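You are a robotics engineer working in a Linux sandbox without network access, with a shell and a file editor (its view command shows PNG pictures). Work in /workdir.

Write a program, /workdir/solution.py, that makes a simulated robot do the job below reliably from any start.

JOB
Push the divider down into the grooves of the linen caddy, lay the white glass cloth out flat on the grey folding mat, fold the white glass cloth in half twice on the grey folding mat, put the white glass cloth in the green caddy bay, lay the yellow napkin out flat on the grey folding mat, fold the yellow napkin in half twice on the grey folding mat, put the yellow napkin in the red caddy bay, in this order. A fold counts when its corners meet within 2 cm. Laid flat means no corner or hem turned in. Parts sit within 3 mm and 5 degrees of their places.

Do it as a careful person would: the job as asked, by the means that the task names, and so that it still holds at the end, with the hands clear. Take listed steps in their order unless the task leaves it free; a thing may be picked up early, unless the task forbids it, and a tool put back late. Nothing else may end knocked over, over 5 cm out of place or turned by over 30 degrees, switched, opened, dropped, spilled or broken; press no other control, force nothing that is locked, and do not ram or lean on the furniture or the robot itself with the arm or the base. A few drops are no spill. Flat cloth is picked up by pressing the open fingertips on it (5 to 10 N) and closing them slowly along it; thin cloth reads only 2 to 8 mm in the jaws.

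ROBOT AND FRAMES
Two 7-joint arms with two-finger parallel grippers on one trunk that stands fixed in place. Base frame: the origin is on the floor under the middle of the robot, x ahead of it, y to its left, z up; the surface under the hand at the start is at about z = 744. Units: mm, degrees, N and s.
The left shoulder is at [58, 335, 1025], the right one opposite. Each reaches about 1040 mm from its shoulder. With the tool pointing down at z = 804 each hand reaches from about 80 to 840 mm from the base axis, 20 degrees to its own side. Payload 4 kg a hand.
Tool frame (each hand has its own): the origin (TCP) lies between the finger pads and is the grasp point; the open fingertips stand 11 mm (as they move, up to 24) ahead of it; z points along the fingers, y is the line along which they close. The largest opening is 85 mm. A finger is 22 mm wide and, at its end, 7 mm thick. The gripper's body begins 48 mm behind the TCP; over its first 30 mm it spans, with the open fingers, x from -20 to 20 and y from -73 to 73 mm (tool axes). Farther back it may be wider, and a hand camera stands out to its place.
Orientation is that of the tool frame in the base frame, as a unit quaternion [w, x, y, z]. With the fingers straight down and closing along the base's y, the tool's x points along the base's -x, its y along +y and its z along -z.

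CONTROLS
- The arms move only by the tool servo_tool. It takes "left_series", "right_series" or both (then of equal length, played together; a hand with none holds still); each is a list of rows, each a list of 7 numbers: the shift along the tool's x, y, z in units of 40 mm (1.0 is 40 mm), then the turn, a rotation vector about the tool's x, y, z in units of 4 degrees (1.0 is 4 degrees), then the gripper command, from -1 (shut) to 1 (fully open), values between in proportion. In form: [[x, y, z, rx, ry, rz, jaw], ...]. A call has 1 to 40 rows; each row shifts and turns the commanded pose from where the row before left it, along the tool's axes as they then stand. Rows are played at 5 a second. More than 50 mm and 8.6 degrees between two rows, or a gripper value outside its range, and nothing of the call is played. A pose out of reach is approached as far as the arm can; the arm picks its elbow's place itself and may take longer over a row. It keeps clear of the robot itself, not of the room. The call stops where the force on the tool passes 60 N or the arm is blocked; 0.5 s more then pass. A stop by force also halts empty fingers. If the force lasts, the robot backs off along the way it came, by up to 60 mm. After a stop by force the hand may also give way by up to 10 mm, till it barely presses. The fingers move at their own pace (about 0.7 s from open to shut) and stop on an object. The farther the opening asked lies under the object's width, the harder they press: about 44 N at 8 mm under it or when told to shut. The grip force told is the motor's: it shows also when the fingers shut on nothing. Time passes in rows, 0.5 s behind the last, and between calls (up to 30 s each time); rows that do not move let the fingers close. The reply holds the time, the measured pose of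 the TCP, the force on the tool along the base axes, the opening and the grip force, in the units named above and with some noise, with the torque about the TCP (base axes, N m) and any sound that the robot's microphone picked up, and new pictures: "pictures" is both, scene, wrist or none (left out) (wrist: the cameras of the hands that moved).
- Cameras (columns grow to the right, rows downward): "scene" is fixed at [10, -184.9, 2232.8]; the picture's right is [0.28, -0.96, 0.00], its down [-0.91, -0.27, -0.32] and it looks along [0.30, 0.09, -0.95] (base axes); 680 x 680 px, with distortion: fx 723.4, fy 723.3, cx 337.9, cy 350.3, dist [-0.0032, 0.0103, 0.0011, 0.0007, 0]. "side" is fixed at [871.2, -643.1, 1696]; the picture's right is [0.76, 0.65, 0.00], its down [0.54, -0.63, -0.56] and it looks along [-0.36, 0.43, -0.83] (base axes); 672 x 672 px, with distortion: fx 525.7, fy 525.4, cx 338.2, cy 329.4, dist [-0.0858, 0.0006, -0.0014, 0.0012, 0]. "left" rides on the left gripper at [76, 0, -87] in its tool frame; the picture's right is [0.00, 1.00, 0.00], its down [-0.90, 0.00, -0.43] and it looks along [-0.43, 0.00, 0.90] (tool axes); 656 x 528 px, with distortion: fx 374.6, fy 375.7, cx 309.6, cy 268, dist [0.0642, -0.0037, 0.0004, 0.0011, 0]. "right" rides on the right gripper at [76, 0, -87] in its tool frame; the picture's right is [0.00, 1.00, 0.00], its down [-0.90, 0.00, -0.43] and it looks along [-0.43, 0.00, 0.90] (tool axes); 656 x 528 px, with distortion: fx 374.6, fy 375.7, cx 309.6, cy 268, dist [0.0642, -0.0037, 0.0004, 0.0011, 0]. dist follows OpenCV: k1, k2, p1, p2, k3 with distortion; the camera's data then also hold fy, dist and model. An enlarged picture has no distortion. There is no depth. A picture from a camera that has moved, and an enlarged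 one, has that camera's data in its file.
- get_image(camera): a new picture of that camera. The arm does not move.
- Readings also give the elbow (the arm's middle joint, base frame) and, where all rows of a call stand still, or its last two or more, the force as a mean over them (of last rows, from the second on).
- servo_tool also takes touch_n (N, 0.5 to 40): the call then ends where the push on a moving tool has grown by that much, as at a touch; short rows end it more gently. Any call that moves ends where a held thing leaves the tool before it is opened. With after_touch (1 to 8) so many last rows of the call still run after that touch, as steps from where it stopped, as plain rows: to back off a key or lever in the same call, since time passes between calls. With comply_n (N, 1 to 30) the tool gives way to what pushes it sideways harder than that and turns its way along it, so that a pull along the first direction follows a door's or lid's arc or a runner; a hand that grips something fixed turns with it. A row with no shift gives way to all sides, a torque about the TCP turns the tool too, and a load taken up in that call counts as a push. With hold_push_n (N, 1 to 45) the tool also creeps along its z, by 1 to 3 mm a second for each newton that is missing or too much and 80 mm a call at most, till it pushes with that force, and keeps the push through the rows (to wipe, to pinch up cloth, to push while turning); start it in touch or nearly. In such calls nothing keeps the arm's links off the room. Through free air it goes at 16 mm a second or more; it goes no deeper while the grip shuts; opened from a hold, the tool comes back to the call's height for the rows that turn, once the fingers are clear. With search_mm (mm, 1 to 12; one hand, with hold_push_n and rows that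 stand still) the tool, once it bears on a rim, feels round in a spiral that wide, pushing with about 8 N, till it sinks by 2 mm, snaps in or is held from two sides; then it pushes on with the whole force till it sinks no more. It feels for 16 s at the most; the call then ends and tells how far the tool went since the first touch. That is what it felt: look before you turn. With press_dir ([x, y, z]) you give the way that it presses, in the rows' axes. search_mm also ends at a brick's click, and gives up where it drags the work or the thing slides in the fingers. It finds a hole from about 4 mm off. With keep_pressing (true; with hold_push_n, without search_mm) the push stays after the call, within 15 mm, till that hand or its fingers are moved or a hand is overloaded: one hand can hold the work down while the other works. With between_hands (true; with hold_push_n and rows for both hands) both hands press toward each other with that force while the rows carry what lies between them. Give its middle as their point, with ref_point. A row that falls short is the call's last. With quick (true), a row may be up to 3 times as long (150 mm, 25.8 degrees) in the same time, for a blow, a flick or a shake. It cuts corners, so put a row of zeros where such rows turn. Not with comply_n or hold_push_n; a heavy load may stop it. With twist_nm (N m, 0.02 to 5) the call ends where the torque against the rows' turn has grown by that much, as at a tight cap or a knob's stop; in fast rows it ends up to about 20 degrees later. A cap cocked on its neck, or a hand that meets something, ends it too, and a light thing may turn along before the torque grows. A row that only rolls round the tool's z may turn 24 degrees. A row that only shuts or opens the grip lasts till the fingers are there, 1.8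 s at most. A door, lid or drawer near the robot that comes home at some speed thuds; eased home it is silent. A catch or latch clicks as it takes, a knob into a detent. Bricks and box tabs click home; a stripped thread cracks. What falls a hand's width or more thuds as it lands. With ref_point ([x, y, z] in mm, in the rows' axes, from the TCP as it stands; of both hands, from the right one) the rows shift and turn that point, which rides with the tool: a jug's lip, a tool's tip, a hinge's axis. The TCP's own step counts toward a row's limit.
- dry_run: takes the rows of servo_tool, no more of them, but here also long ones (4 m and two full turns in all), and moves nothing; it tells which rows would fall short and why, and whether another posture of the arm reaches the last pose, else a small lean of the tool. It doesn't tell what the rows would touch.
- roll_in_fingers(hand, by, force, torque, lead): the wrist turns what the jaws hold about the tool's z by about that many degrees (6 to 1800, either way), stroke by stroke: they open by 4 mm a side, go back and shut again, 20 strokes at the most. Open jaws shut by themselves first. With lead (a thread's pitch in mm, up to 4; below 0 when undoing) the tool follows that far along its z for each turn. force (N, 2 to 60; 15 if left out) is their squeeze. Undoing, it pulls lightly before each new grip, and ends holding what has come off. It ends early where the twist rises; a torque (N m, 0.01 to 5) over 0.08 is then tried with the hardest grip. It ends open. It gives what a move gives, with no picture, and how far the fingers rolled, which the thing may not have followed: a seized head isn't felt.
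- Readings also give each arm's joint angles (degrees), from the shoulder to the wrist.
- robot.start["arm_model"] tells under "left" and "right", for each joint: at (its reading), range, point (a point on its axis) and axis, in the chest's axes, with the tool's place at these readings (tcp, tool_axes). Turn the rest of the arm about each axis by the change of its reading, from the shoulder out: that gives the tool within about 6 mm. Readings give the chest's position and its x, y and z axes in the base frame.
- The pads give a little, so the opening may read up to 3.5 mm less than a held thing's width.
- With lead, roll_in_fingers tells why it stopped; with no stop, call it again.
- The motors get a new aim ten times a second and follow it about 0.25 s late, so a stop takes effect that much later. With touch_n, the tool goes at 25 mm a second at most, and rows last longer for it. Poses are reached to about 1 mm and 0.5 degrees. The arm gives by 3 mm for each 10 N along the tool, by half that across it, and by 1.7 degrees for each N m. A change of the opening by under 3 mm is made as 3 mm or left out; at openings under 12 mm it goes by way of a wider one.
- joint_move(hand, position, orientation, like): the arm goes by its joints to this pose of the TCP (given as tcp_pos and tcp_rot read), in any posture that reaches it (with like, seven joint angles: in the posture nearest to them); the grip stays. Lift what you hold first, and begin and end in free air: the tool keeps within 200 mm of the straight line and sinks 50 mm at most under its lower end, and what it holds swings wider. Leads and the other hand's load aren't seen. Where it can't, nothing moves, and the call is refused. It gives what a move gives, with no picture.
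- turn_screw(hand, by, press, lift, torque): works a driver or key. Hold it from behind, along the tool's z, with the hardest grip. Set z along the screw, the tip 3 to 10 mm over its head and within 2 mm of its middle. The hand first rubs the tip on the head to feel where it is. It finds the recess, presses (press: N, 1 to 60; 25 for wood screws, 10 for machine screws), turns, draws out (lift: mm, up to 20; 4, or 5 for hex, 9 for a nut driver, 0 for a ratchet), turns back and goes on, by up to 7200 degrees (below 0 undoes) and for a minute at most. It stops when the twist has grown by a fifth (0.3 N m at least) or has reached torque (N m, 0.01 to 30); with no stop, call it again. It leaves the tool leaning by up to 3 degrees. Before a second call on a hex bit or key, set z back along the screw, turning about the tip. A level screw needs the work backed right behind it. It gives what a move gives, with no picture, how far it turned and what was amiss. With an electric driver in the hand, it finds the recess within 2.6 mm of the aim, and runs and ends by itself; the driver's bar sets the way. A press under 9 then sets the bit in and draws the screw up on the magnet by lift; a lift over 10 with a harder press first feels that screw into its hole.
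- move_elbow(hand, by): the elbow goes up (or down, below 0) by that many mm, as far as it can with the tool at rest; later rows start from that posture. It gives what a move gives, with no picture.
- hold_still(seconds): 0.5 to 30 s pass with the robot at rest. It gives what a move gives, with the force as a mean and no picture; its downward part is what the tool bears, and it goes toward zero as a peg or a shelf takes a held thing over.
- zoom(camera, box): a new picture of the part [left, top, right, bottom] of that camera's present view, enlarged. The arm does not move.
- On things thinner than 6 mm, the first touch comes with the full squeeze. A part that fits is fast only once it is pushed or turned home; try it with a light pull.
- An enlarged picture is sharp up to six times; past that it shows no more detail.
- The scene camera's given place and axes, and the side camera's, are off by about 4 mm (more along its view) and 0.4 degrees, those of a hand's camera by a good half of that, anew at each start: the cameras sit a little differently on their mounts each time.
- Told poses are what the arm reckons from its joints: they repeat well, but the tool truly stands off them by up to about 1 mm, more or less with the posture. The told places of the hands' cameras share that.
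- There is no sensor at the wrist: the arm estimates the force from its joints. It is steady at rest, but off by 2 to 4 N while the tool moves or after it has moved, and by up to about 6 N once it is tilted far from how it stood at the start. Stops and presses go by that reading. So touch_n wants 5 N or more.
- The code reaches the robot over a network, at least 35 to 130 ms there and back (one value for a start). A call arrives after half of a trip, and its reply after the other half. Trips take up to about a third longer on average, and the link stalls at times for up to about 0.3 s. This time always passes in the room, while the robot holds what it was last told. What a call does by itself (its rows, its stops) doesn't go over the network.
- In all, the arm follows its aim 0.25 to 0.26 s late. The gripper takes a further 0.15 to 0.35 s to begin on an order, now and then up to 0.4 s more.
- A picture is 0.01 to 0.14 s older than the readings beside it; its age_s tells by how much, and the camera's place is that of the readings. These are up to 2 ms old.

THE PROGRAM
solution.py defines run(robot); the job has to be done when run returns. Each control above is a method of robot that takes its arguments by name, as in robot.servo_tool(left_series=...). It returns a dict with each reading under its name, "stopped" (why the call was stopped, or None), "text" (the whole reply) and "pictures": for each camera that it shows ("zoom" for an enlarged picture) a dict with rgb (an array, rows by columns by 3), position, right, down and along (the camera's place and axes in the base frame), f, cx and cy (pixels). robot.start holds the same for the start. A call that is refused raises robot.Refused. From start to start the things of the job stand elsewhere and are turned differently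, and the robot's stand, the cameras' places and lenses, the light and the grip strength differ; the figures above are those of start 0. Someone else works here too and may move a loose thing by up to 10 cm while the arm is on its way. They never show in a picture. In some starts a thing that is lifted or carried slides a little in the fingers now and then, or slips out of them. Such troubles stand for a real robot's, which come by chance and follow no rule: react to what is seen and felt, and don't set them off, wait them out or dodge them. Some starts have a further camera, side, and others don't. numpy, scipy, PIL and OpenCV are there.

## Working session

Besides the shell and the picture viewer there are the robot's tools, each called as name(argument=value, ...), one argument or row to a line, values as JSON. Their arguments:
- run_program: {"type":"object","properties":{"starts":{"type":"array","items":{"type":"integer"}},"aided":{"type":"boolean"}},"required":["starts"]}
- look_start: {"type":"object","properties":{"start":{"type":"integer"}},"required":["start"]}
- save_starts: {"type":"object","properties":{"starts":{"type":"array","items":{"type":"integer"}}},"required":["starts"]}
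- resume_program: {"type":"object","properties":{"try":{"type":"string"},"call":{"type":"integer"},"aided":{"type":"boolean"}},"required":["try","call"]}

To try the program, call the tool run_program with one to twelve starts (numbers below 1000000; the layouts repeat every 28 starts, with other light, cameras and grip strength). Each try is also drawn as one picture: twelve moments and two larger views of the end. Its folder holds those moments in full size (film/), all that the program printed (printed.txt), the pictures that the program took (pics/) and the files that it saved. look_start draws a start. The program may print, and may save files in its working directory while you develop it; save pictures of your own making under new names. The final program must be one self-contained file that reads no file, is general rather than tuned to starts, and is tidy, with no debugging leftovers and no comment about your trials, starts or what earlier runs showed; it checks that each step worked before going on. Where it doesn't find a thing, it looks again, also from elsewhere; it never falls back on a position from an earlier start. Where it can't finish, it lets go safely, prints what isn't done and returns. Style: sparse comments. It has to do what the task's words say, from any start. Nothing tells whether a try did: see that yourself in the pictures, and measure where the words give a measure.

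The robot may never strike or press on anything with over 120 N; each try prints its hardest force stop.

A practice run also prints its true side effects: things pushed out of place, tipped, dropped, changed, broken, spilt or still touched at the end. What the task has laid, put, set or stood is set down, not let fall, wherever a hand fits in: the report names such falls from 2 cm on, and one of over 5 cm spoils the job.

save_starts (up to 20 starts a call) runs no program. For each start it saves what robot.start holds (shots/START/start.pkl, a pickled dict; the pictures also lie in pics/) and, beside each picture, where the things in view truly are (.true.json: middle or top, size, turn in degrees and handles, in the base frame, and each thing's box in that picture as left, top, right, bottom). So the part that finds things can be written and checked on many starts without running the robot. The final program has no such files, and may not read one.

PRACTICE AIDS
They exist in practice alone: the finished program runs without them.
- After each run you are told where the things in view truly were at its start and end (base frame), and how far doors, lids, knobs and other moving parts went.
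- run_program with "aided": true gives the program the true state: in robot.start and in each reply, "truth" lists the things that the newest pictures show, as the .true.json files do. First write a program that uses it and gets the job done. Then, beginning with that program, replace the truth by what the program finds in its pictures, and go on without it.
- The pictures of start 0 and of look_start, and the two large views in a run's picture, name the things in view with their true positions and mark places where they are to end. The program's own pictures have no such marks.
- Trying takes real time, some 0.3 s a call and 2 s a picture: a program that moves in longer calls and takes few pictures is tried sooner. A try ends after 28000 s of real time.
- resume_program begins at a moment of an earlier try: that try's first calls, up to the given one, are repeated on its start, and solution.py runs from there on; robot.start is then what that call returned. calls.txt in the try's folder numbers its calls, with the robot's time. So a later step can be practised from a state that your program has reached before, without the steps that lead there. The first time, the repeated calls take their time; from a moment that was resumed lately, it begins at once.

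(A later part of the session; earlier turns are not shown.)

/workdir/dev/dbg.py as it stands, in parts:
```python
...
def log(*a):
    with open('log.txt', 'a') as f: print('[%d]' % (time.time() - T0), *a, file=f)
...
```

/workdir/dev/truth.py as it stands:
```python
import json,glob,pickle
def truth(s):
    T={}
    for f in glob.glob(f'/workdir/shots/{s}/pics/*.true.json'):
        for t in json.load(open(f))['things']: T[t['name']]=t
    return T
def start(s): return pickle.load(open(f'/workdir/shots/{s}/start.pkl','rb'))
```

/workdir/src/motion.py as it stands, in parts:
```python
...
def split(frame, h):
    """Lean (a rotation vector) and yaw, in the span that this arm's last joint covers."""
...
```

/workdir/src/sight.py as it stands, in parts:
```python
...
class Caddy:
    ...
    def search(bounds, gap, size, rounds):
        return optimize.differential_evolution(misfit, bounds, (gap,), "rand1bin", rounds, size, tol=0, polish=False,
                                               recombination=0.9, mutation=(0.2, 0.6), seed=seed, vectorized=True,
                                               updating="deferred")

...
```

```bash
cd /workdir && for s in 0 5 8 10 11 13 22 7 15; do echo == $s; grep -E "hang s|draped|judge" -A0 runs/058_start$s/log.txt | cut -c1-200; grep -A1 draped runs/058_start$s/log.txt | grep see | cut -c1-150; done; ls runs/058_start13 runs/058_start13/pics | head -120; cat dev/np.py
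```

```text
== 0
[550]   hang s [-31, -6, 22, -2] b [61, 51, -29, -62] z [38, 36, 0, -4] [(4.5, 9.4), (1.5, 43.3)]
[603] white draped [[-112, 93, 1], [-108, 85, 1], [-26, 139, 1], [11, 152, 1]] 788.0 0.3 err  t 203
--
[643] judge -0.8 47.1 1.196
--
[1185]   hang s [-5, -2, 58, 8] b [57, 63, -24, -78] z [34, 31, 0, 0] [(2.4, 18.7), (1.5, 43.5)]
[1216] yellow draped [[-118, 65, 2], [-120, 65, 1], [-31, 141, 1], [18, 140, 11]] 783.0 0.31 err  t 400
--
[1248] judge -4.8 37.9 1.201
[639] white see [[-112, 93, 2], [-107, 84, 1], [-25, 138, 1], [12, 151, 1]] 782.0 0.31 err ([[2, -1], [-3, 8], [-85, -46], [63, -33]], np.False_) t 22
[1245] yellow see [[-118, 65, 2], [-120, 65, 1], [-31, 141, 1], [18, 141, 11]] 776.0 0.33 err ([[2, -2], [4, -2], [59, -1], [10, -1]], np.False_) t 41
== 5
[445]   hang s [-22, -8, -13, -21] b [46, 47, 45, 34] z [41, 37, 33, 36] [(1.9, 42.1), (1.9, 41.0)]
[474] white draped a [-2, -1, 1, 2] b [6, 3, 1, -9] SPREAD 16 at [-121, 113, 3] 773.0 0.26 t 198
--
[507] judge -0.4 4.9 0.978
--
[1238]   hang s [-6, -1, 59, 1] b [66, 56, -109, -79] z [33, 32, 0, -4] [(1.6, 41.9), (1.6, 42.1)]
[1264] yellow draped [[-141, 77, 2], [-125, 82, 1], [61, 166, 1], [53, 157, 2]] 775.0 0.34 err  t 444
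--
[1292] judge -4.3 92.0 1.295
[505] white see a [-2, -1, 1, 2] b [6, 3, 1, -9] SPREAD 16 at [-119, 112, 3] 765.0 0.26 t 216
[1289] yellow see [[-143, 73, 1], [-124, 79, 1], [62, 166, 1], [54, 158, 2]] 774.0 0.37 err ([[2, -1], [-17, -7], [-15, -13], [-7, -5]], np.False_) t 
== 8
[494]   hang s [-14, -1, -6, -12] b [40, 44, 49, 47] z [37, 36, 32, 32] [(3.2, 20.6), (2.4, 21.5)]
[527] white draped a [3, -5, -1, 2] b [-6, 3, 2, 1] SPREAD 13 at [-110, 107, 3] 775.0 0.25 t 207
--
[562] judge 2.1 9.5 1.008
--
[1243]   hang s [-2, -1, 42, -17] b [54, 50, -37, -72] z [36, 32, 0, -4] [(2.4, 21.2), (1.6, 21.1)]
[1268] yellow draped [[-128, 69, 1], [-116, 73, 1], [-44, 134, 1], [2, 142, 11]] 770.0 0.3 err  t 450
--
[1294] judge -4.3 28.8 1.14
[561] white see a [4, -5, -1, 2] b [-5, 2, 2, 1] SPREAD 12 at [-110, 107, 3] 764.0 0.27 t 224
[1291] yellow see [[-125, 63, 1], [-116, 68, 1], [-45, 135, 1], [3, 143, 11]] 775.0 0.32 err ([[3, 0], [-6, -5], [56, 10], [8, 2]], np.False_) t 467
== 10
[445]   hang s [-18, 8, -4, -13] b [36, 47, 46, 34] z [39, 39, 32, 35] [(2.0, 26.8), (2.0, 26.5)]
[473] white draped a [3, -10, 2, 5] b [0, 4, 1, -4] SPREAD 18 at [-105, 100, 3] 777.0 0.25 t 196
--
[502] judge 2.4 3.2 0.994
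--
[1189]   hang s [1, 1, 12, 11] b [62, 73, 32, -53] z [45, 48, 7, 0] [(2.3, 10.1), (1.6, 26.5)]
[1216] yellow draped [[-121, 47, 2], [-117, 47, 1], [-89, 97, 2], [-1, 137, 11]] 780.0 0.31 err  t 419
--
[1242] judge 35.0 -1.3 1.217
[501] white see a [4, -10, 1, 5] b [0, 3, 1, -4] SPREAD 17 at [-105, 98, 3] 770.0 0.26 t 213
[1241] yellow see [[-121, 46, 2], [-116, 46, 1], [-89, 98, 2], [0, 137, 11]] 776.0 0.34 err ([[2, -1], [-3, -1], [-30, -53], [8, 1]], np.True_) t 436
== 11
[448]   hang s [-36, 15, -6, -14] b [44, 44, 45, 32] z [42, 37, 31, 34] [(1.9, 26.5), (1.9, 26.8)]
[477] white draped a [3, -8, 1, 3] b [4, 3, 2, -9] SPREAD 16 at [-100, 99, 3] 777.0 0.25 t 189
--
[508] judge 1.4 2.7 0.984
--
[1109]   hang s [-15, -9, 64, 0] b [51, 53, -50, -59] z [37, 34, 0, 0] [(2.4, 10.3), (1.1, 26.4)]
[1140] yellow draped [[-103, 72, 2], [-102, 75, 1], [-21, 140, 1], [10, 136, 11]] 784.0 0.3 err  t 384
--
[1168] judge -1.4 31.6 1.156
[506] white see a [3, -7, 2, 3] b [5, 3, 2, -9] SPREAD 15 at [-99, 98, 3] 767.0 0.26 t 207
[1165] yellow see [[-105, 71, 2], [-103, 74, 1], [-21, 140, 1], [11, 137, 11]] 779.0 0.32 err ([[2, 0], [0, -3], [96, -26], [64, -23]], np.False_) t 4
== 13
[404]   hang s [-26, -3, -9, -16] b [48, 50, 48, 33] z [40, 37, 33, 35] [(2.1, 43.0), (2.1, 42.6)]
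[432] white draped a [0, -3, 1, 2] b [6, 3, 2, -11] SPREAD 17 at [-86, 100, 3] 774.0 0.25 t 188
--
[464] judge 1.1 4.0 0.983
--
[988]   hang s [-12, -2, 47, 8] b [59, 52, -27, -56] z [29, 32, 0, 0] [(1.5, 42.4), (1.5, 42.6)]
[1016] yellow draped [[-114, 66, 4], [-102, 63, 1], [-33, 129, 1], [5, 165, 1]] 772.0 0.36 err  t 372
--
[1048] judge -0.4 -14.2 1.378
[461] white see a [1, -3, 1, 2] b [6, 3, 2, -11] SPREAD 17 at [-85, 100, 3] 765.0 0.27 t 206
[1044] yellow see [[-108, 48, 4], [-95, 48, 1], [-35, 123, 1], [2, 167, 1]] 773.0 0.38 err ([[1, -2], [-12, -2], [-72, -77], [82, -24]], np.False_) t 
== 22
[449]   hang s [-18, -10, -1, -42] b [64, 55, -101, -41] z [38, 40, -3, -3] [(2.0, 24.4), (2.0, 24.8)]
[477] white draped [[-115, 102, 2], [-107, 97, 1], [99, 168, 8], [-2, 159, 1]] 783.0 0.35 err  t 196
--
[513] judge 3.8 91.7 1.359
--
[1168]   hang s [-8, 14, 58, 4] b [75, 84, -99, -76] z [33, 57, 0, 0] [(1.6, 24.6), (1.6, 24.4)]
[1190] yellow draped [[-134, 66, 1], [-131, 46, 1], [55, 162, 1], [77, 167, 12]] 785.0 0.36 err  t 414
--
[1221] judge -3.7 83.6 1.325
[508] white see [[-115, 102, 2], [-106, 97, 1], [100, 167, 5], [-2, 159, 1]] 787.0 0.36 err ([[1, -1], [-8, 4], [-27, -25], [75, -17]], np.False_) t 2
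[1218] yellow see [[-135, 65, 1], [-131, 45, 1], [55, 162, 1], [77, 167, 11]] 780.0 0.38 err ([[5, -2], [1, 18], [19, 0], [-3, -5]], np.False_) t 431
== 7
[390]   hang s [-18, 10, 8, -22] b [34, 30, 40, 48] z [34, 34, 28, 33] [(2.0, 25.2), (2.0, 24.5)]
[416] white draped a [6, -13, 2, 5] b [-2, -10, 0, 12] SPREAD 28 at [-100, 93, 2] 777.0 0.26 t 186
--
[447] judge 5.2 15.1 1.031
--
[475] judge 8.0 12.8 1.022
--
[1087]   hang s [-23, 6, -1, -18] b [27, 49, 60, 45] z [25, 44, 43, 40] [(2.3, 24.3), (2.0, 24.7)]
[1112] yellow draped a [23, -15, -11, 4] b [-13, 3, 13, -2] SPREAD 43 at [-100, 71, 1] 778.0 0.26 t 402
--
[1138] judge 12.0 10.1 0.972
--
[1168] judge 11.4 5.3 0.975
[445] white see a [7, -13, 2, 4] b [-3, -10, 0, 12] SPREAD 28 at [-100, 93, 2] 778.0 0.27 t 204
[1138] yellow see a [23, -15, -12, 4] b [-12, 2, 12, -2] SPREAD 42 at [-100, 70, 1] 775.0 0.27 t 420
== 15
[432]   hang s [-35, -2, -11, -13] b [46, 43, 43, 33] z [44, 37, 33, 34] [(1.9, 39.2), (1.9, 39.2)]
[461] white draped a [1, -4, 0, 4] b [7, 0, 0, -6] SPREAD 13 at [-97, 92, 3] 772.0 0.26 t 200
--
[490] judge 1.0 6.6 0.991
--
[972]   hang s [-47, 1, -3, -22] b [26, 41, 56, 35] z [36, 44, 43, 25] [(2.9, 39.2), (1.6, 38.9)]
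[1006] yellow draped a [17, -16, -11, 10] b [-3, -2, 10, -4] SPREAD 33 at [-93, 62, 1] 778.0 0.25 t 381
--
[1039] judge 12.8 6.8 0.956
[489] white see a [1, -4, 0, 4] b [7, 0, 0, -6] SPREAD 13 at [-97, 92, 3] 765.0 0.27 t 217
[1037] yellow see a [18, -17, -12, 10] b [-3, -3, 9, -4] SPREAD 34 at [-93, 62, 1] 779.0 0.27 t 398
runs/058_start13:
caddy210.pkl
caddy396.pkl
calls.txt
close_white_fold206.pkl
close_yellow_fold391.pkl
film
film.png
log.txt
note001.pkl
note002.pkl
note003.pkl
note004.pkl
note005.pkl
note006.pkl
note007.pkl
note008.pkl
note009.pkl
note010.pkl
note011.pkl
note012.pkl
note013.pkl
note014.pkl
note015.pkl
note016.pkl
note017.pkl
note018.pkl
note019.pkl
note020.pkl
note021.pkl
note022.pkl
note023.pkl
note024.pkl
note025.pkl
note026.pkl
note027.pkl
pics
printed.txt
solution.py

runs/058_start13/pics:
000_left.json
000_left.png
000_right.json
000_right.png
000_scene.json
000_scene.png
000_side.json
000_side.png
005_left.json
005_left.png
005_right.json
005_right.png
006_right.json
006_right.png
008_right.json
008_right.png
009_right.json
009_right.png
013_left.json
013_left.png
016_left.json
016_left.png
017_left.json
017_left.png
030_left.json
030_left.png
052_right.json
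052_right.png
071_right.json
071_right.png
078_right.json
078_right.png
093_zoom.json
093_zoom.png
100_right.json
100_right.png
102_zoom.json
102_zoom.png
103_right.json
103_right.png
116_right.json
116_right.png
118_left.json
118_left.png
119_left.json
119_left.png
120_left.json
120_left.png
139_right.json
139_right.png
157_right.json
157_right.png
164_right.json
164_right.png
178_zoom.json
178_zoom.png
185_right.json
185_right.png
186_right.json
186_right.png
187_zoom.json
187_zoom.png
188_right.json
188_right.png
200_right.json
200_right.png
# np.py COLS SIZE half run:start:i,j ... rectified note views -> pics/m.png
import sys,glob,pickle; sys.path.insert(0,'/workdir')
from solution import *
from PIL import Image, ImageDraw
cols,size,half=int(sys.argv[1]),int(sys.argv[2]),float(sys.argv[3]); tiles=[]
for a in sys.argv[4:]:
    run,s,ix=a.split(':')
    N=[pickle.load(open(f,'rb')) for f in sorted(glob.glob(f'/workdir/runs/{run}_start{s}/note*.pkl'))]
    N=[n for n in N if 'view' in n]
    for i in ([int(i) for i in ix.split(',')] if ix else range(len(N))):
        if not -len(N)<=i<len(N): continue
        n=N[i]; v=View(n['view']['picture'],n['view']['mount'],n['view']['grey']); c=np.array(n['t']['centre'],float); z=float(n['points'][0,2]) if len(n['points']) else 745
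        st=2*half/size; G=grid(c,(half,half),z,st)[::-1,::-1]
        px=v.pixels(G).astype(np.float32); im=cv2.remap(np.asarray(n['view']['picture']['rgb']),px[...,0],px[...,1],cv2.INTER_CUBIC).astype(float)
        im=np.clip(im*235/np.percentile(im,99.5),0,255).astype(np.uint8)
        I_=Image.fromarray(im[:size,:size]); d=ImageDraw.Draw(I_)
        for k,p in enumerate(n['C']):
            x,y=(c[1]+half-p[1])/st,(c[0]+half-p[0])/st; d.ellipse([x-2,y-2,x+2,y+2],fill=['red','lime','cyan','magenta'][k])
        d.text((3,3),f'{s}:{i}',fill='red'); tiles.append(I_)
M=Image.new('RGB',(cols*size,-(-len(tiles)//cols)*size))
for k,t in enumerate(tiles): M.paste(t,(k%cols*size,k//cols*size))
M.save('/workdir/pics/m.png')
```

```bash
cd /workdir && cat > dev/tab.py <<'E'
import sys,glob,re
col=sys.argv[1]
for run in sys.argv[2:]:
    for d in sorted(glob.glob(f'/workdir/runs/{run}_start*'),key=lambda d:int(d.split('start')[-1])):
        try: L=[re.sub(r'^\[\d+\] ','',l.rstrip()) for l in open(d+'/log.txt')]
        except: continue
        var=''
        for i,l in enumerate(L):
            if 'VARIANT' in l: var=re.sub(r"[{}':,]|VARIANT|white|yellow",'',l)
            if l.startswith(col+' spots'):
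                g=re.search(r'gapL (\[.*?\]) gapR (\[.*?\]) len (\d+) (\d+).*?(\[\[[^\]]*\], \[[^\]]*\]\])\s*$',l)
                pin=res=hang=''
                for m in L[i+1:]:
                    if 'pinch' in m and not hang: pin=re.sub(r'\s*pinch|[(),\[\]]','',m)
                    if 'hang s' in m: hang=re.sub(r',','',m.split(' z ')[0]).strip()
                    if m.startswith(col+' see') or m.startswith(col+' spots'):
                        res=re.sub(r',','',m.split(' at ')[0][len(col)+5:]) if 'SPREAD' in m else 'GROSS'; break
                print(run,d.split('start')[-1].rjust(3),*(x.replace(',','') for x in (g.groups() if g else ())),'|',pin,'|',res.replace('SPREAD','>'),'|',var.strip()[:50])
E
python3 dev/tab.py yellow 045 046 047 052 054 057 058 | cut -c1-190
```

```text
045   3 [8 2] [-1 10] 294 302 [[128 7] [-12 8]] |  1.3 35.6 746 2.0 5.9 745 | a [3 -4 3 -2] b [27 -32 -13 18] > 60 | 
045   8 [6 1] [-1 8] 296 303 [[129 3] [-11 4]] |  7.3 17.2 748 1.9 21.0 745 | a [3 -5 2 0] b [-1 3 5 -7] > 12 | 
045  16 [7 2] [-2 10] 294 302 [[130 5] [-10 6]] |  2.7 5.3 746 1.5 30.9 745 | a [6 -5 1 -1] b [-6 0 11 -5] > 18 | 
045  19 [5 1] [2 11] 293 302 [[129 5] [-9 6]] |  4.4 4.7 746 2.0 9.6 746 | a [4 -6 0 2] b [7 -1 -7 1] > 16 | 
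046   3 [11 6] [0 8] 296 298 [[126 7] [-14 8]] |  7.6 19.0 746 1.7 35.9 745 | a [5 -3 -2 -1] b [9 -15 1 5] > 25 | 
046   6 [4 2] [0 11] 292 302 [[128 5] [-12 6]] |  5.3 4.1 746 1.7 26.3 745 | a [1 -2 2 -1] b [0 3 5 -9] > 15 | 
046  12 [5 1] [3 13] 291 303 [[128 4] [-10 4]] |  2.0 5.2 746 2.0 6.3 745 | a [2 -3 -1 2] b [7 -2 -7 3] > 14 | 
046  14 [6 2] [-1 10] 293 302 [[128 5] [-12 4]] |  3.1 5.4 746 2.3 4.4 745 | a [2 -1 1 -2] b [1 -15 -4 18] > 33 | 
046  16 [7 0] [0 9] 293 302 [[129 4] [-11 6]] |  4.6 8.3 746 1.9 9.7 745 | a [13 -18 0 5] b [5 -10 -7 12] > 34 | 
046  18 [5 -1] [-3 11] 291 303 [[129 4] [-12 5]] |  2.0 12.9 746 1.5 42.0 745 | a [3 -1 -2 1] b [-17 -2 13 6] > 31 | 
047   3 [8 -2] [-1 7] 292 302 [[128 5] [5 5]] |  3.3 3.5 746 3.3 36.2 748 | a [5 -6 -3 3] b [17 -14 -11 8] > 33 | 6 12 12 (22 30 8 0)
047   6 [12 -3] [0 7] 291 302 [[128 3] [-11 2]] |  6.0 8.4 746 1.7 25.4 745 | a [6 -9 2 1] b [6 0 -7 1] > 17 | 6 12 0 (22 30 8 0)
047  12 [6 -2] [2 9] 291 302 [[143 4] [-9 1]] |  2.4 8.5 745 1.6 29.2 745 | a [1 0 -1 0] b [-7 12 8 -12] > 24 | 6 -1 0 (26 34 10 6)
047  14 [9 -4] [-3 5] 293 302 [[127 3] [3 3]] |  2.7 4.3 746 4.8 9.6 747 | a [3 -7 2 1] b [-4 11 5 -12] > 25 | 6 12 12 (26 34 10 6)
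047  16 [2 -1] [-1 9] 292 302 [[130 4] [-11 4]] |  2.3 3.6 746 1.9 6.3 745 | a [1 0 1 -2] b [-10 10 9 -9] > 20 | 6 12 0 (26 34 10 6)
047  18 [13 -16] [-29 -7] 292 302 [[143 4] [-18 4]] |  2.0 10.7 746 2.0 8.0 745 | a [3 1 -19 14] b [-22 0 31 -9] > 57 | 6 -1 0 (22 30 8 0)
052   3 [14 -9] [-1 4] 290 303 [[129 4] [-7 2]] |  2.3 7.8 746 2.0 9.2 745 | a [5 -6 -1 1] b [1 -1 -3 3] > 12 | gap 7 still True (24 34 10 8 18)
052   6 [14 -5] [0 7] 289 302 [[128 4] [-9 3]] |  4.1 3.7 746 1.9 7.1 745 | a [10 -17 3 5] b [6 -11 0 6] > 32 | gap 4 still True (22 30 8 0 8)
052  12 [2 -2] [-1 10] 291 302 [[129 5] [-9 4]] |  4.4 4.7 746 1.6 28.7 746 | a [4 -4 -2 2] b [5 0 -2 -2] > 9 | gap 7 still False (22 30 10 0 18)
052  14 [12 -6] [-2 5] 293 303 [[130 3] [-8 2]] |  3.6 9.6 746 3.1 8.9 746 | a [-1 4 9 -12] b [21 -22 -15 17] > 43 | gap 4 still False (24 34 10 8 18)
052  16 [9 -4] [-2 5] 293 302 [[130 5] [-7 4]] |  3.4 9.6 747 1.9 7.0 745 | a [7 -5 0 -2] b [2 -3 1 0] > 15 | gap 7 still False (22 30 8 0 8)
052  18 [8 -5] [-5 6] 291 302 [[128 4] [-9 3]] |  2.8 4.6 746 2.0 5.3 745 | a [0 1 1 -3] b [-13 12 11 -9] > 25 | gap 4 still True (22 30 10 0 18)
054   2 [16 -2] [1 5] 295 302 [[130 5] [-7 3]] |  1.6 43.6 0.0 35.2 | GROSS | opening 46 rows 5
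054   4 [8 -7] [0 6] 290 303 [[130 4] [-6 1]] |  2.4 42.7 1.5 42.7 | a [30 -23 -10 2] b [-30 18 13 -1] > 72 | opening 54 rows 10
054   4 [14 -5] [-4 3] 290 298 [[125 4] [-10 5]] |  2.9 42.4 2.0 43.1 | a [25 -19 -9 3] b [-13 -8 14 7] > 44 | opening 54 rows 10
057   1 [12 -5] [-1 5] 293 303 [[129 5] [-9 3]] |  2.5 24.5 1.5 24.8 | a [5 -3 -5 3] b [-3 3 0 0] > 10 | late 10
057   3 [14 -16] [-33 -10] 296 303 [[133 6] [-16 5]] |  1.7 35.8 1.7 36.1 | a [4 -1 -16 14] b [-4 -26 19 11] > 47 | late 6 shift 3 slide 3
057   4 [17 -21] [-35 -11] 292 302 [[130 3] [-17 2]] |  2.4 42.8 1.5 42.6 | a [13 -18 -15 20] b [-5 -19 16 7] > 45 | late 10 shift 2 slide 5
057   6 [5 9] [16 14] 293 298 [[129 5] [-9 2]] |  1.7 25.9 1.7 25.8 | GROSS | late 6
057  12 [16 -19] [-35 -12] 296 303 [[130 3] [-18 3]] |  2.0 28.5 1.6 28.9 | a [8 -9 -17 19] b [0 -18 16 2] > 38 | late 10 shift 2 slide 5
057  14 [12 -8] [-7 -3] 291 297 [[126 3] [-11 3]] |  2.7 32.9 1.7 32.4 | a [20 -17 -15 11] b [-1 -4 5 0] > 37 | late 10
057  16 [-1 4] [1 13] 292 301 [[130 3] [-12 5]] |  2.7 30.9 1.5 30.6 | a [2 -6 1 3] b [2 -17 1 15] > 33 | late 6
057  17 [12 -8] [-1 4] 291 302 [[130 3] [-7 2]] |  1.6 35.9 1.6 35.7 | a [2 -3 -2 2] b [7 -6 -12 11] > 23 | late 10
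057  18 [12 -17] [-33 -9] 295 302 [[132 4] [-17 2]] |  2.5 41.4 1.5 42.6 | a [18 -23 -15 19] b [-14 -8 19 4] > 47 | late 6 shift 3 slide 3
057  19 [15 -16] [-34 -13] 299 302 [[129 4] [-18 5]] |  2.4 31.3 1.5 31.7 | a [11 -17 -14 20] b [-5 -16 14 6] > 43 | late 6 shift 3 slide 3
057  20 [16 -1] [0 3] 297 302 [[129 5] [-9 3]] |  1.6 43.3 1.6 43.6 | a [6 -5 -2 2] b [10 -5 -9 4] > 21 | late 10 shift 2 slide 5
057  21 [9 -20] [-36 -13] 291 298 [[125 5] [-21 6]] |  2.4 23.8 1.6 23.1 | a [20 -21 -16 17] b [-18 -22 26 14] > 56 | late 6
058   0 [15 -5] [2 0] 298 302 [[133 -3] [-4 3]] |  6.0 35.3 1.5 44.1 | GROSS | slide 0 pre 7 nf 22 soff -8
058   2 [24 4] [38 -3] 266 260 [[128 -5] [-7 -4]] |  2.3 44.4 3.7 43.8 | a [1 -30 14 15] b [11 36 -22 -25] > 76 | slide 4 pre 7 nf 12 soff -8
058   5 [12 1] [4 -5] 298 292 [[131 -1] [-7 3]] |  1.6 41.9 1.6 41.3 | GROSS | slide 0 pre 0 nf 22 soff -4
058   7 [13 -6] [-1 1] 295 302 [[131 -5] [-7 2]] |  8.2 13.7 2.0 25.2 | a [23 -15 -12 4] b [-12 2 12 -2] > 42 | slide 4 pre 0 nf 12 soff -8
058   8 [16 -3] [5 0] 296 299 [[130 -6] [-8 2]] |  2.4 20.3 1.6 20.9 | GROSS | slide 0 pre 7 nf 12 soff -8
058   9 [6 12] [33 20] 294 302 [[135 0] [-2 0]] |  1.7 22.0 10.4 21.3 | GROSS | slide 4 pre 7 nf 22 soff -4
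058  10 [14 -5] [0 -1] 298 302 [[132 -5] [-5 2]] |  5.2 18.0 1.6 27.4 | GROSS | slide 0 pre 0 nf 12 soff -8
058  11 [8 -3] [0 -1] 294 296 [[135 -5] [-2 1]] |  8.4 26.7 1.1 27.1 | GROSS | slide 4 pre 0 nf 22 soff -8
058  13 [11 2] [3 1] 300 299 [[133 -1] [-5 2]] |  1.5 42.9 1.5 42.3 | GROSS | slide 0 pre 7 nf 22 soff -4
058  15 [16 -7] [-1 -1] 296 302 [[130 -4] [-7 3]] |  2.9 38.4 1.6 38.7 | a [18 -17 -12 10] b [-3 -3 9 -4] > 34 | slide 4 pre 7 nf 12 soff -8
058  22 [10 13] [36 17] 298 302 [[133 -2] [-4 -4]] |  1.6 25.4 1.6 24.5 | GROSS | slide 0 pre 0 nf 22 soff -8
058  24 [11 -4] [2 -4] 294 295 [[135 1] [-3 3]] |  2.1 15.2 1.3 43.6 | GROSS | slide 4 pre 0 nf 12 soff -4
```

```bash
cd /workdir && python3 dev/tab.py white 055 056 057 058 | cut -c1-190; cat dev/shape.py
```

```text
055  11 [11 5] [1 9] 357 360 [[121 2] [-10 1]] |   stageed in 13 15 17 18 b -12 2 1 -9 0 2 -1 6 | a [6 -6 -1 1] b [9 1 -1 -9] > 18 | 
055  39 [12 1] [2 5] 355 359 [[124 2] [-7 2]] |   stageed in 12 16 16 16 b -13 1 2 -12 0 2 2 1 | a [4 -14 4 6] b [11 6 -10 -8] > 25 | ew 40
055  67 [13 3] [1 8] 356 360 [[121 1] [-10 0]] |   stageed in 15 23 26 22 b 1 9 11 5 0 6 2 0 | a [7 -10 1 1] b [12 -1 -11 0] > 24 | ew 54 gap 0
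055  95 [12 5] [3 5] 361 361 [[121 3] [2 2]] |   stageed in 22 16 16 23 b -9 2 3 -9 0 2 0 -1 | a [6 -12 3 3] b [12 4 -7 -9] > 22 | slide 0 e_in 12 e_lean 12 gap 0
055 123 [17 2] [2 3] 361 361 [[120 3] [2 1]] |   stageed in 17 21 19 14 b -6 5 5 -10 1 2 1 3 | GROSS | slide 0 e_in 12 e_lean 7 gap 0
055 151 [15 4] [2 4] 361 361 [[122 2] [-1 0]] |   stageed in 15 17 19 17 b -10 3 5 -7 0 2 0 6 | a [6 -8 0 2] b [13 -2 -7 -3] > 21 | slide 0 e_in 9 e_lean 16 gap 0 ew 40
055 151 [14 2] [1 2] 355 356 [[113 3] [-9 1]] |   stageed in 19 15 13 19 b -12 -9 -7 -5 0 2 2 0 | a [7 -22 4 12] b [1 3 0 -4] > 37 | slide 0 e_in 9 e_lean 16 gap 0 ew 40
055 179 [14 4] [1 5] 357 358 [[123 3] [-10 2]] |   stageed in 13 13 16 16 b -14 2 3 -10 0 -1 0 -1 | a [5 -6 -1 2] b [7 1 -1 -7] > 15 | 
055 207 [8 4] [2 9] 357 361 [[121 4] [-12 2]] |   stageed in 10 18 19 16 b -10 1 3 -7 -1 -2 0 5 | a [8 -7 -1 0] b [7 -1 -2 -4] > 17 | ew 40
055 235 [15 3] [1 8] 356 361 [[121 4] [-10 3]] |   stageed in 25 22 27 37 b 3 8 10 8 1 0 0 1 | a [8 -5 0 -3] b [9 0 -1 -8] > 20 | ew 54 gap 0
055 263 [16 2] [1 2] 361 361 [[120 5] [1 4]] |   stageed in 17 22 22 19 b -4 5 7 -1 1 6 -1 7 | a [8 -13 1 4] b [9 5 -8 -6] > 21 | slide 0 e_in 12 e_lean 12 gap 0
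055 291 [11 4] [1 4] 360 361 [[122 2] [2 0]] |   stageed in 14 19 18 17 b -5 3 2 -5 -1 0 0 0 | a [7 -12 4 2] b [12 5 -11 -6] > 23 | slide 0 e_in 12 e_lean 7 gap 0
055 319 [13 2] [0 3] 361 362 [[122 3] [0 1]] |   stageed in 17 15 15 18 b -1 -3 -2 1 -2 0 1 3 | a [7 -11 1 3] b [13 -3 -10 1] > 24 | slide 0 e_in 9 e_lean 16 gap 0 ew 40
055 319 [45 -7] [0 -4] 357 359 [[116 8] [-4 12]] |   stageed in 28 16 5 9 b 13 3 -2 -4 -1 2 6 4 | GROSS | slide 0 e_in 9 e_lean 16 gap 0 ew 40
056  11 [9 1] [1 14] 349 361 [[122 3] [-7 2]] |  8.9 27.1 1.9 26.2 | a [9 -14 4 1] b [-2 -6 13 -4] > 25 | slide 16 e_in 3
056  67 [9 -1] [0 9] 352 362 [[122 2] [-10 1]] |  0.0 25.4 1.9 32.4 |  | slide 14 left 45 e_in 1
056  95 [9 1] [2 13] 349 361 [[121 3] [-9 1]] |  1.9 35.9 1.9 35.5 | a [10 -10 -1 1] b [4 2 -6 0] > 20 | slide 16 e_in 3
056  95 [8 -3] [1 9] 343 356 [[118 2] [-12 1]] |  7.2 20.4 1.9 35.9 | a [1 -1 3 -3] b [3 -4 8 -7] > 15 | slide 16 e_in 3
056 123 [11 2] [0 7] 356 362 [[120 3] [-11 1]] |  2.0 26.4 2.0 26.4 | a [6 -7 -2 2] b [9 -2 -4 -3] > 17 | gap 0 late 6
056 123 [13 2] [-1 7] 352 357 [[116 2] [-15 1]] |  3.2 26.0 2.0 26.7 | a [2 -3 -1 3] b [15 -1 -9 -4] > 24 | gap 0 late 6
056 151 [10 1] [2 10] 353 361 [[121 2] [-11 1]] |  3.2 21.6 2.4 21.7 | a [4 -5 -1 2] b [15 -4 -10 -1] > 25 | slide 14 left 45 e_in 1
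056 179 [10 -2] [-1 9] 350 361 [[123 5] [-7 3]] |  2.8 39.5 2.0 39.8 | a [4 -5 -1 2] b [14 -3 -10 -2] > 25 | slide 16 e_in 3
056 207 [14 1] [1 7] 355 361 [[122 3] [-10 1]] |  1.9 26.9 1.9 26.9 | a [6 -8 0 2] b [7 1 -1 -7] > 16 | gap 0 late 6
056 207 [18 1] [0 11] 346 356 [[118 4] [-15 -1]] |  1.9 27.1 1.9 26.6 | a [7 -7 -3 3] b [7 -1 1 -7] > 16 | gap 0 late 6
056 235 [12 1] [2 12] 350 361 [[120 2] [-11 2]] |  4.6 13.0 1.9 35.5 | a [6 -6 -1 1] b [12 -3 -7 -2] > 20 | slide 14 left 45 e_in 1
056 263 [1 3] [0 17] 348 362 [[121 7] [-13 5]] |  2.3 43.6 2.0 43.5 | a [13 -35 10 12] b [-5 -19 10 14] > 58 | slide 16 e_in 3
056 291 [16 1] [0 7] 354 361 [[120 1] [-13 0]] |  2.1 24.5 2.3 24.6 | a [8 -8 -1 1] b [6 2 -2 -6] > 17 | gap 0 late 6
056 291 [22 5] [0 6] 352 353 [[111 0] [-22 0]] |  2.7 25.0 2.1 24.7 | a [-1 0 0 1] b [4 1 0 -5] > 10 | gap 0 late 6
056 319 [8 -1] [2 8] 352 360 [[121 2] [-8 1]] |  2.2 28.0 2.2 28.4 | a [4 -8 1 2] b [10 0 -4 -6] > 16 | slide 14 left 45 e_in 1
057   1 [9 -2] [-2 10] 349 361 [[118 2] [-14 2]] |  3.6 24.7 2.1 25.0 | a [-5 -5 2 8] b [20 -21 -4 5] > 41 | late 6
057   3 [10 -14] [-30 -4] 348 358 [[119 5] [-26 0]] |  2.3 35.7 2.0 36.3 | a [8 -1 -15 9] b [-12 -16 21 8] > 41 | late 10
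057   4 [11 -1] [1 6] 352 360 [[118 1] [-13 1]] |  2.0 42.5 2.0 42.7 | a [1 -5 0 3] b [5 0 -1 -4] > 10 | late 6 shift 3 slide 3
057   6 [17 -16] [-33 -9] 353 359 [[119 1] [-22 -2]] |  4.8 6.0 2.4 26.2 | a [4 -5 -5 7] b [-14 -11 27 -3] > 42 | late 10 shift 2 slide 5
057  12 [11 -6] [-32 -3] 354 357 [[120 2] [-23 0]] |  7.6 22.9 2.0 28.9 | a [-17 7 5 5] b [2 -39 18 19] > 59 | late 6 shift 3 slide 3
057  14 [9 -3] [1 8] 349 360 [[117 1] [-14 1]] |  2.1 33.5 2.1 32.9 | a [1 -4 1 2] b [6 2 1 -9] > 15 | late 6
057  16 [14 2] [2 8] 355 361 [[119 3] [-12 3]] |  1.9 30.6 1.9 30.6 | a [5 -8 -1 4] b [0 0 -2 2] > 14 | late 10 shift 2 slide 5
057  17 [3 -4] [0 9] 347 361 [[120 4] [-11 5]] |  3.2 36.0 2.0 35.6 | a [1 -5 2 1] b [-4 8 4 -7] > 17 | late 6
057  18 [-1 4] [4 11] 347 355 [[117 1] [-17 0]] |  2.0 41.9 2.0 41.9 | a [9 -22 7 7] b [-24 12 13 -1] > 48 | late 10
057  19 [2 0] [2 12] 349 360 [[118 2] [-16 1]] |  3.2 31.8 2.0 31.6 | a [3 -6 2 1] b [5 -11 2 4] > 19 | late 10
057  20 [8 -1] [1 7] 353 360 [[117 2] [-16 2]] |  2.4 43.9 1.9 43.8 | a [-1 -1 4 -2] b [-1 7 4 -9] > 17 | late 6 shift 3 slide 3
057  21 [5 0] [4 10] 351 361 [[118 3] [-14 2]] |  2.0 23.7 2.4 23.7 | a [4 -8 0 4] b [2 -1 -1 0] > 13 | late 10 shift 2 slide 5
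058   0 [12 -3] [2 3] 354 360 [[120 3] [-11 2]] |  4.8 10.1 1.5 44.0 | GROSS | slide 0 pre 0 nf 12 soff 0
058   2 [7 1] [3 10] 352 361 [[118 2] [-13 2]] |  2.1 43.7 2.1 44.0 | a [-1 -4 2 3] b [9 1 0 -10] > 19 | slide 4 pre 0 nf 22 soff 0
058   5 [7 0] [6 7] 353 360 [[116 0] [-15 -2]] |  1.9 41.8 1.9 41.8 | a [-2 -1 1 2] b [6 3 1 -9] > 16 | slide 0 pre 7 nf 12 soff 0
058   7 [6 3] [3 9] 355 361 [[119 2] [-13 1]] |  2.0 24.2 2.0 24.1 | a [7 -13 2 4] b [-3 -10 0 12] > 28 | slide 4 pre 7 nf 22 soff 0
058   8 [8 3] [0 7] 356 360 [[118 1] [-13 1]] |  3.2 21.0 2.4 20.8 | a [4 -5 -1 2] b [-5 2 2 1] > 12 | slide 0 pre 0 nf 22 soff 0
058   9 [-1 5] [3 14] 352 361 [[118 3] [-14 3]] |  2.0 22.3 2.5 22.1 | a [5 -12 1 6] b [3 5 -5 -3] > 20 | slide 4 pre 0 nf 12 soff 0
058  10 [8 -1] [3 7] 352 360 [[119 0] [-12 1]] |  2.0 26.6 2.0 27.0 | a [4 -10 1 5] b [0 3 1 -4] > 17 | slide 0 pre 7 nf 22 soff 0
058  11 [10 -3] [0 7] 351 361 [[119 0] [-12 0]] |  1.9 26.0 1.9 26.7 | a [3 -7 2 3] b [5 3 2 -9] > 15 | slide 4 pre 7 nf 12 soff 0
058  13 [8 1] [4 7] 354 360 [[117 1] [-13 -1]] |  2.1 43.2 2.1 42.9 | a [1 -3 1 2] b [6 3 2 -11] > 17 | slide 0 pre 0 nf 12 soff 0
058  15 [3 0] [4 9] 351 360 [[116 1] [-15 -1]] |  1.9 38.7 1.9 38.7 | a [1 -4 0 4] b [7 0 0 -6] > 13 | slide 4 pre 0 nf 22 soff 0
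058  22 [14 -1] [5 4] 355 360 [[121 2] [-11 0]] |  2.0 24.4 2.0 24.9 | GROSS | slide 0 pre 7 nf 12 soff 0
058  24 [11 -1] [3 7] 351 360 [[118 1] [-12 0]] |  2.1 44.0 2.1 43.7 | a [2 -4 1 2] b [5 2 1 -9] > 14 | slide 4 pre 7 nf 22 soff 0
import sys; sys.path.insert(0,'/workdir/dev')
from truth import *
exec(open('/workdir/dev/motion.py').read()); exec(open('/workdir/dev/view.py').read())
np.set_printoptions(linewidth=200,precision=1,suppress=True)
ts=np.linspace(.03,.97,17)
for name in ('white glass cloth','yellow napkin'):
    prof={i:[] for i in range(4)}
    for s in range(28):
        T=truth(s); st=start(s); C=np.array(T[name]['own_corners'])
        for cam in ('left','side','scene'):
            if cam not in st['pictures']: continue
            v=View(st['pictures'][cam]); L=np.log(v.rgb.astype(np.float32)+4)
            f=L[...,2]-L[...,0] if name[0]=='w' else L[...,1]-L[...,2]
            for i in range(4):
                p,q=C[i],C[(i+1)%4]
                if min(p[2],q[2])<739: continue
                out=np.cross(unit(q-p),UP); r=np.arange(-45,45,.5)
                G=p+(q-p)*ts[:,None,None]+out*r[None,:,None]; px=v.pixels(G)
                if px.min()<2 or px[...,0].max()>v.rgb.shape[1]-2 or px[...,1].max()>v.rgb.shape[0]-2: continue
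                g=sum(v.sample(f,G+unit(q-p)*k) for k in (-4,-2,0,2,4))/5
                d=-ndimage.gaussian_filter1d(g,4,axis=1,order=1); e=r[d.argmax(1)]
                e=e-np.interp(ts,[ts[0],ts[-1]],[e[0],e[-1]])
                if np.abs(np.diff(e,2)).max()<7: prof[i].append(e)
    print(name)
    for i in range(4):
        P=np.array(prof[i]); print(' edge',i,(i+1)%4,len(P),np.median(P,0) if len(P) else None)
```

```bash
cd /workdir && cat > dev/tab2.py <<'E'
import sys,glob,re
col=sys.argv[1]
for run in sys.argv[2:]:
    for d in sorted(glob.glob(f'/workdir/runs/{run}_start*'),key=lambda d:int(d.split('start')[-1])):
        try: L=[re.sub(r'^\[\d+\] ','',l.rstrip()) for l in open(d+'/log.txt')]
        except: continue
        prev=None;out=[];g=False;w=''
        for i,l in enumerate(L):
            if l.startswith(col+' ') and 'SPREAD' in l:
                s=re.sub(',','',l.split(' at ')[0][len(col)+1:]).replace('SPREAD','>')
                if s.startswith('gripped'): g=True; out=[prev]; w=re.sub(r'\s*pinch|[(),\[\]]','',L[i-1]).split()[-2:]
                elif s.startswith('see'):
                    prev=s[4:]
                    if g: print(run,d.split('start')[-1].rjust(3),out[0],' => ',prev,w); g=False
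E
python3 dev/tab2.py yellow 045 046 047 052 054 057 058 | cut -c1-190; python3 dev/tab2.py white 052 057 058
```

```text
045   3 a [3 -4 3 -2] b [27 -32 -13 18] > 60  =>  a [-10 11 8 -9] b [26 -30 -10 15] > 60 ['28.9', '779']
045   8 a [3 -5 2 0] b [-1 3 5 -7] > 12  =>  a [-10 3 10 -4] b [3 1 3 -7] > 20 ['19.6', '746']
046   3 a [1 -3 -1 2] b [6 -7 2 -1] > 17  =>  a [-40 4 17 19] b [27 -11 -8 -8] > 69 ['6.5', '746']
046   6 a [-1 -1 2 0] b [6 1 3 -11] > 18  =>  a [-47 4 24 20] b [18 0 -3 -15] > 75 ['9.5', '746']
046  12 a [1 -4 -1 4] b [4 0 -5 0] > 9  =>  a [-39 1 16 22] b [7 2 -5 -3] > 62 ['15.4', '747']
046  14 a [2 -7 0 5] b [-5 -2 0 7] > 15  =>  a [-20 -7 12 16] b [9 -4 -7 2] > 37 ['33.6', '746']
046  16 a [18 -23 -5 10] b [-1 -3 1 2] > 41  =>  a [-16 -45 22 40] b [20 5 -12 -12] > 87 ['16.9', '746']
046  18 a [2 -1 -1 0] b [-8 -6 8 6] > 17  =>  a [-11 -4 7 8] b [-11 -7 22 -4] > 38 ['13.0', '746']
047   3 a [5 -6 -3 3] b [17 -14 -11 8] > 33  =>  a [-1 -4 2 4] b [18 -13 -11 7] > 32 ['10.3', '746']
047   6 a [6 -9 2 1] b [6 0 -7 1] > 17  =>  a [-8 -7 8 8] b [13 0 -9 -4] > 28 ['3.9', '746']
047  12 a [1 0 -1 0] b [-7 12 8 -12] > 24  =>  a [-17 18 12 -14] b [6 -1 -1 -4] > 36 ['8.9', '747']
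047  14 a [3 -7 2 1] b [-4 11 5 -12] > 25  =>  a [-6 5 3 -3] b [0 5 5 -11] > 18 ['27.7', '747']
047  16 a [1 0 1 -2] b [-10 10 9 -9] > 20  =>  a [-14 9 10 -5] b [1 4 3 -8] > 24 ['7.4', '745']
047  18 a [3 1 -19 14] b [-22 0 31 -9] > 57  =>  a [-9 11 -15 14] b [-8 -8 25 -9] > 44 ['11.9', '746']
052   3 a [5 -6 -1 1] b [1 -1 -3 3] > 12  =>  a [-2 0 1 2] b [6 -4 -4 3] > 11 ['8.3', '747']
052   6 a [10 -17 3 5] b [6 -11 0 6] > 32  =>  a [2 -34 16 17] b [8 3 -10 -2] > 52 ['25.5', '746']
052  12 a [4 -4 -2 2] b [5 0 -2 -2] > 9  =>  a [-4 -1 -1 5] b [9 -2 -4 -4] > 16 ['4.6', '746']
052  14 a [-1 4 9 -12] b [21 -22 -15 17] > 43  =>  a [-25 13 21 -9] b [34 -26 -21 13] > 72 ['32.6', '746']
052  16 a [7 -5 0 -2] b [2 -3 1 0] > 15  =>  a [-1 -3 1 3] b [9 -7 -2 0] > 18 ['30.6', '746']
052  18 a [0 1 1 -3] b [-13 12 11 -9] > 25  =>  a [-14 9 9 -5] b [-1 5 5 -10] > 24 ['10.6', '746']
054   4 a [21 -18 -8 5] b [0 -13 9 4] > 41  =>  a [12 -21 -1 11] b [3 -4 2 -1] > 34 ['1.5', '42.9']
057   1 a [5 -3 -5 3] b [-3 3 0 0] > 10  =>  a [-27 7 8 11] b [0 0 0 0] > 46 ['1.5', '24.8']
057   3 a [4 -1 -16 14] b [-4 -26 19 11] > 47  =>  a [-3 1 -16 18] b [4 -26 13 9] > 43 ['4.3', '5.6']
057   4 a [13 -18 -15 20] b [-5 -19 16 7] > 45  =>  a [-5 -5 -2 12] b [4 -26 11 10] > 39 ['3.3', '43.2']
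057  12 a [8 -9 -17 19] b [0 -18 16 2] > 38  =>  a [-4 0 -17 21] b [6 -22 11 5] > 39 ['2.8', '28.9']
057  14 a [20 -17 -15 11] b [-1 -4 5 0] > 37  =>  a [10 -12 -12 13] b [9 -6 2 -6] > 27 ['9.2', '29.9']
057  16 a [2 -6 1 3] b [2 -17 1 15] > 33  =>  a [-6 -2 4 4] b [5 -18 0 13] > 32 ['5.3', '22.0']
057  17 a [2 -3 -2 2] b [7 -6 -12 11] > 23  =>  a [-4 0 2 2] b [14 -10 -13 9] > 27 ['4.8', '4.6']
057  18 a [18 -23 -15 19] b [-14 -8 19 4] > 47  =>  a [10 -23 -3 17] b [-2 -5 15 -8] > 42 ['2.0', '42.2']
057  19 a [11 -17 -14 20] b [-5 -16 14 6] > 43  =>  a [-5 -4 -2 10] b [6 -23 9 8] > 34 ['2.4', '31.6']
057  20 a [6 -5 -2 2] b [10 -5 -9 4] > 21  =>  a [-1 -2 0 2] b [16 -6 -11 2] > 27 ['2.9', '43.6']
057  21 a [20 -21 -16 17] b [-18 -22 26 14] > 56  =>  a [9 -24 -5 21] b [2 -17 15 0] > 48 ['2.0', '24.2']
058   7 a [23 -15 -12 4] b [-5 0 9 -4] > 39  =>  a [12 -7 -6 1] b [3 -2 3 -4] > 19 ['4.7', '3.9']
058  15 a [18 -17 -12 10] b [-3 -3 9 -4] > 34  =>  a [10 -7 -7 3] b [10 -14 3 1] > 29 ['4.8', '8.3']
052   3 None  =>  a [-13 -10 6 17] b [-26 27 40 -41] > 81 ['5.2', '747']
052   6 a [4 -17 6 7] b [-6 -3 2 7] > 26  =>  a [-10 -9 9 10] b [8 -6 -4 2] > 30 ['4.5', '746']
052  12 a [2 -4 -1 3] b [14 -5 -7 -1] > 21  =>  a [1 -4 0 3] b [14 -6 -7 -2] > 21 ['14.0', '747']
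052  14 a [4 -6 1 2] b [6 2 0 -8] > 15  =>  a [3 -5 -2 4] b [9 0 -1 -8] > 17 ['33.6', '747']
052  16 a [-1 -4 2 3] b [7 1 -1 -7] > 15  =>  a [-2 -5 2 5] b [11 0 -3 -8] > 20 ['22.0', '750']
052  18 a [6 -11 1 5] b [-1 -2 -1 4] > 17  =>  a [0 -6 2 5] b [4 -4 -2 2] > 13 ['42.3', '747']
057   1 a [-5 -5 2 8] b [20 -21 -4 5] > 41  =>  a [-10 4 4 2] b [18 -23 -4 9] > 45 ['8.4', '16.3']
057   3 a [8 -1 -15 9] b [-12 -16 21 8] > 41  =>  a [6 0 -19 13] b [-4 -19 17 6] > 41 ['5.6', '25.6']
057   4 a [1 -5 0 3] b [5 0 -1 -4] > 10  =>  a [0 -4 -2 5] b [8 -2 -2 -4] > 13 ['4.4', '42.4']
057   6 a [4 -5 -5 7] b [-14 -11 27 -3] > 42  =>  a [2 -3 -8 9] b [-7 -13 24 -4] > 38 ['4.8', '25.9']
057  12 a [-17 7 5 5] b [2 -39 18 19] > 59  =>  a [-24 9 8 6] b [-2 -30 15 16] > 46 ['2.4', '28.7']
057  14 a [1 -4 1 2] b [6 2 1 -9] > 15  =>  a [-1 -3 0 5] b [8 0 -1 -8] > 17 ['4.0', '32.9']
057  16 a [5 -8 -1 4] b [0 0 -2 2] > 14  =>  a [2 -4 -1 3] b [7 -4 -4 1] > 13 ['4.9', '30.7']
057  17 a [1 -5 2 1] b [-4 8 4 -7] > 17  =>  a [-28 5 10 12] b [15 1 0 -16] > 51 ['2.0', '36.1']
057  18 a [9 -22 7 7] b [-24 12 13 -1] > 48  =>  a [-2 -14 9 8] b [-8 9 7 -9] > 39 ['2.0', '42.1']
057  19 a [3 -6 2 1] b [5 -11 2 4] > 19  =>  a [-4 1 1 2] b [11 -16 1 3] > 27 ['6.5', '8.0']
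057  20 a [-1 -1 4 -2] b [-1 7 4 -9] > 17  =>  a [-15 9 4 1] b [10 5 4 -18] > 32 ['2.4', '43.7']
057  21 a [4 -8 0 4] b [2 -1 -1 0] > 13  =>  a [0 -4 -1 4] b [7 -3 -2 -1] > 11 ['5.2', '23.9']
058   2 a [-1 -4 2 3] b [9 1 0 -10] > 19  =>  a [-9 -2 4 7] b [10 -1 0 -9] > 24 ['0.0', '35.9']
058   5 a [-2 -1 1 2] b [6 3 1 -9] > 16  =>  a [1 -4 0 4] b [6 2 0 -8] > 15 ['5.9', '12.4']
058   7 a [8 -15 2 5] b [0 -8 -1 10] > 26  =>  a [-6 -9 8 8] b [4 -9 -3 8] > 24 ['2.0', '25.1']
058   8 a [4 -5 -1 2] b [-5 2 2 1] > 12  =>  a [-30 6 11 13] b [13 -2 -3 -7] > 50 ['1.9', '21.3']
058   9 a [5 -12 1 6] b [3 5 -5 -3] > 20  =>  a [0 -6 1 5] b [11 -1 -6 -4] > 17 ['5.9', '11.4']
058  10 a [4 -10 1 5] b [0 3 1 -4] > 17  =>  a [1 -7 0 6] b [7 -1 -1 -5] > 13 ['5.9', '13.9']
058  11 a [3 -7 2 3] b [5 3 2 -9] > 15  =>  a [2 -6 0 3] b [7 0 -1 -6] > 14 ['4.3', '27.2']
058  13 a [1 -3 1 2] b [6 3 2 -11] > 17  =>  a [2 -5 -1 3] b [7 2 1 -10] > 16 ['4.0', '42.8']
058  15 a [1 -4 0 4] b [7 0 0 -6] > 13  =>  a [-2 -3 0 6] b [12 -3 -3 -6] > 19 ['4.0', '38.6']
058  24 a [2 -4 1 2] b [5 2 1 -9] > 14  =>  a [-21 3 7 12] b [25 -7 -5 -12] > 50 ['6.7', '32.1']
```

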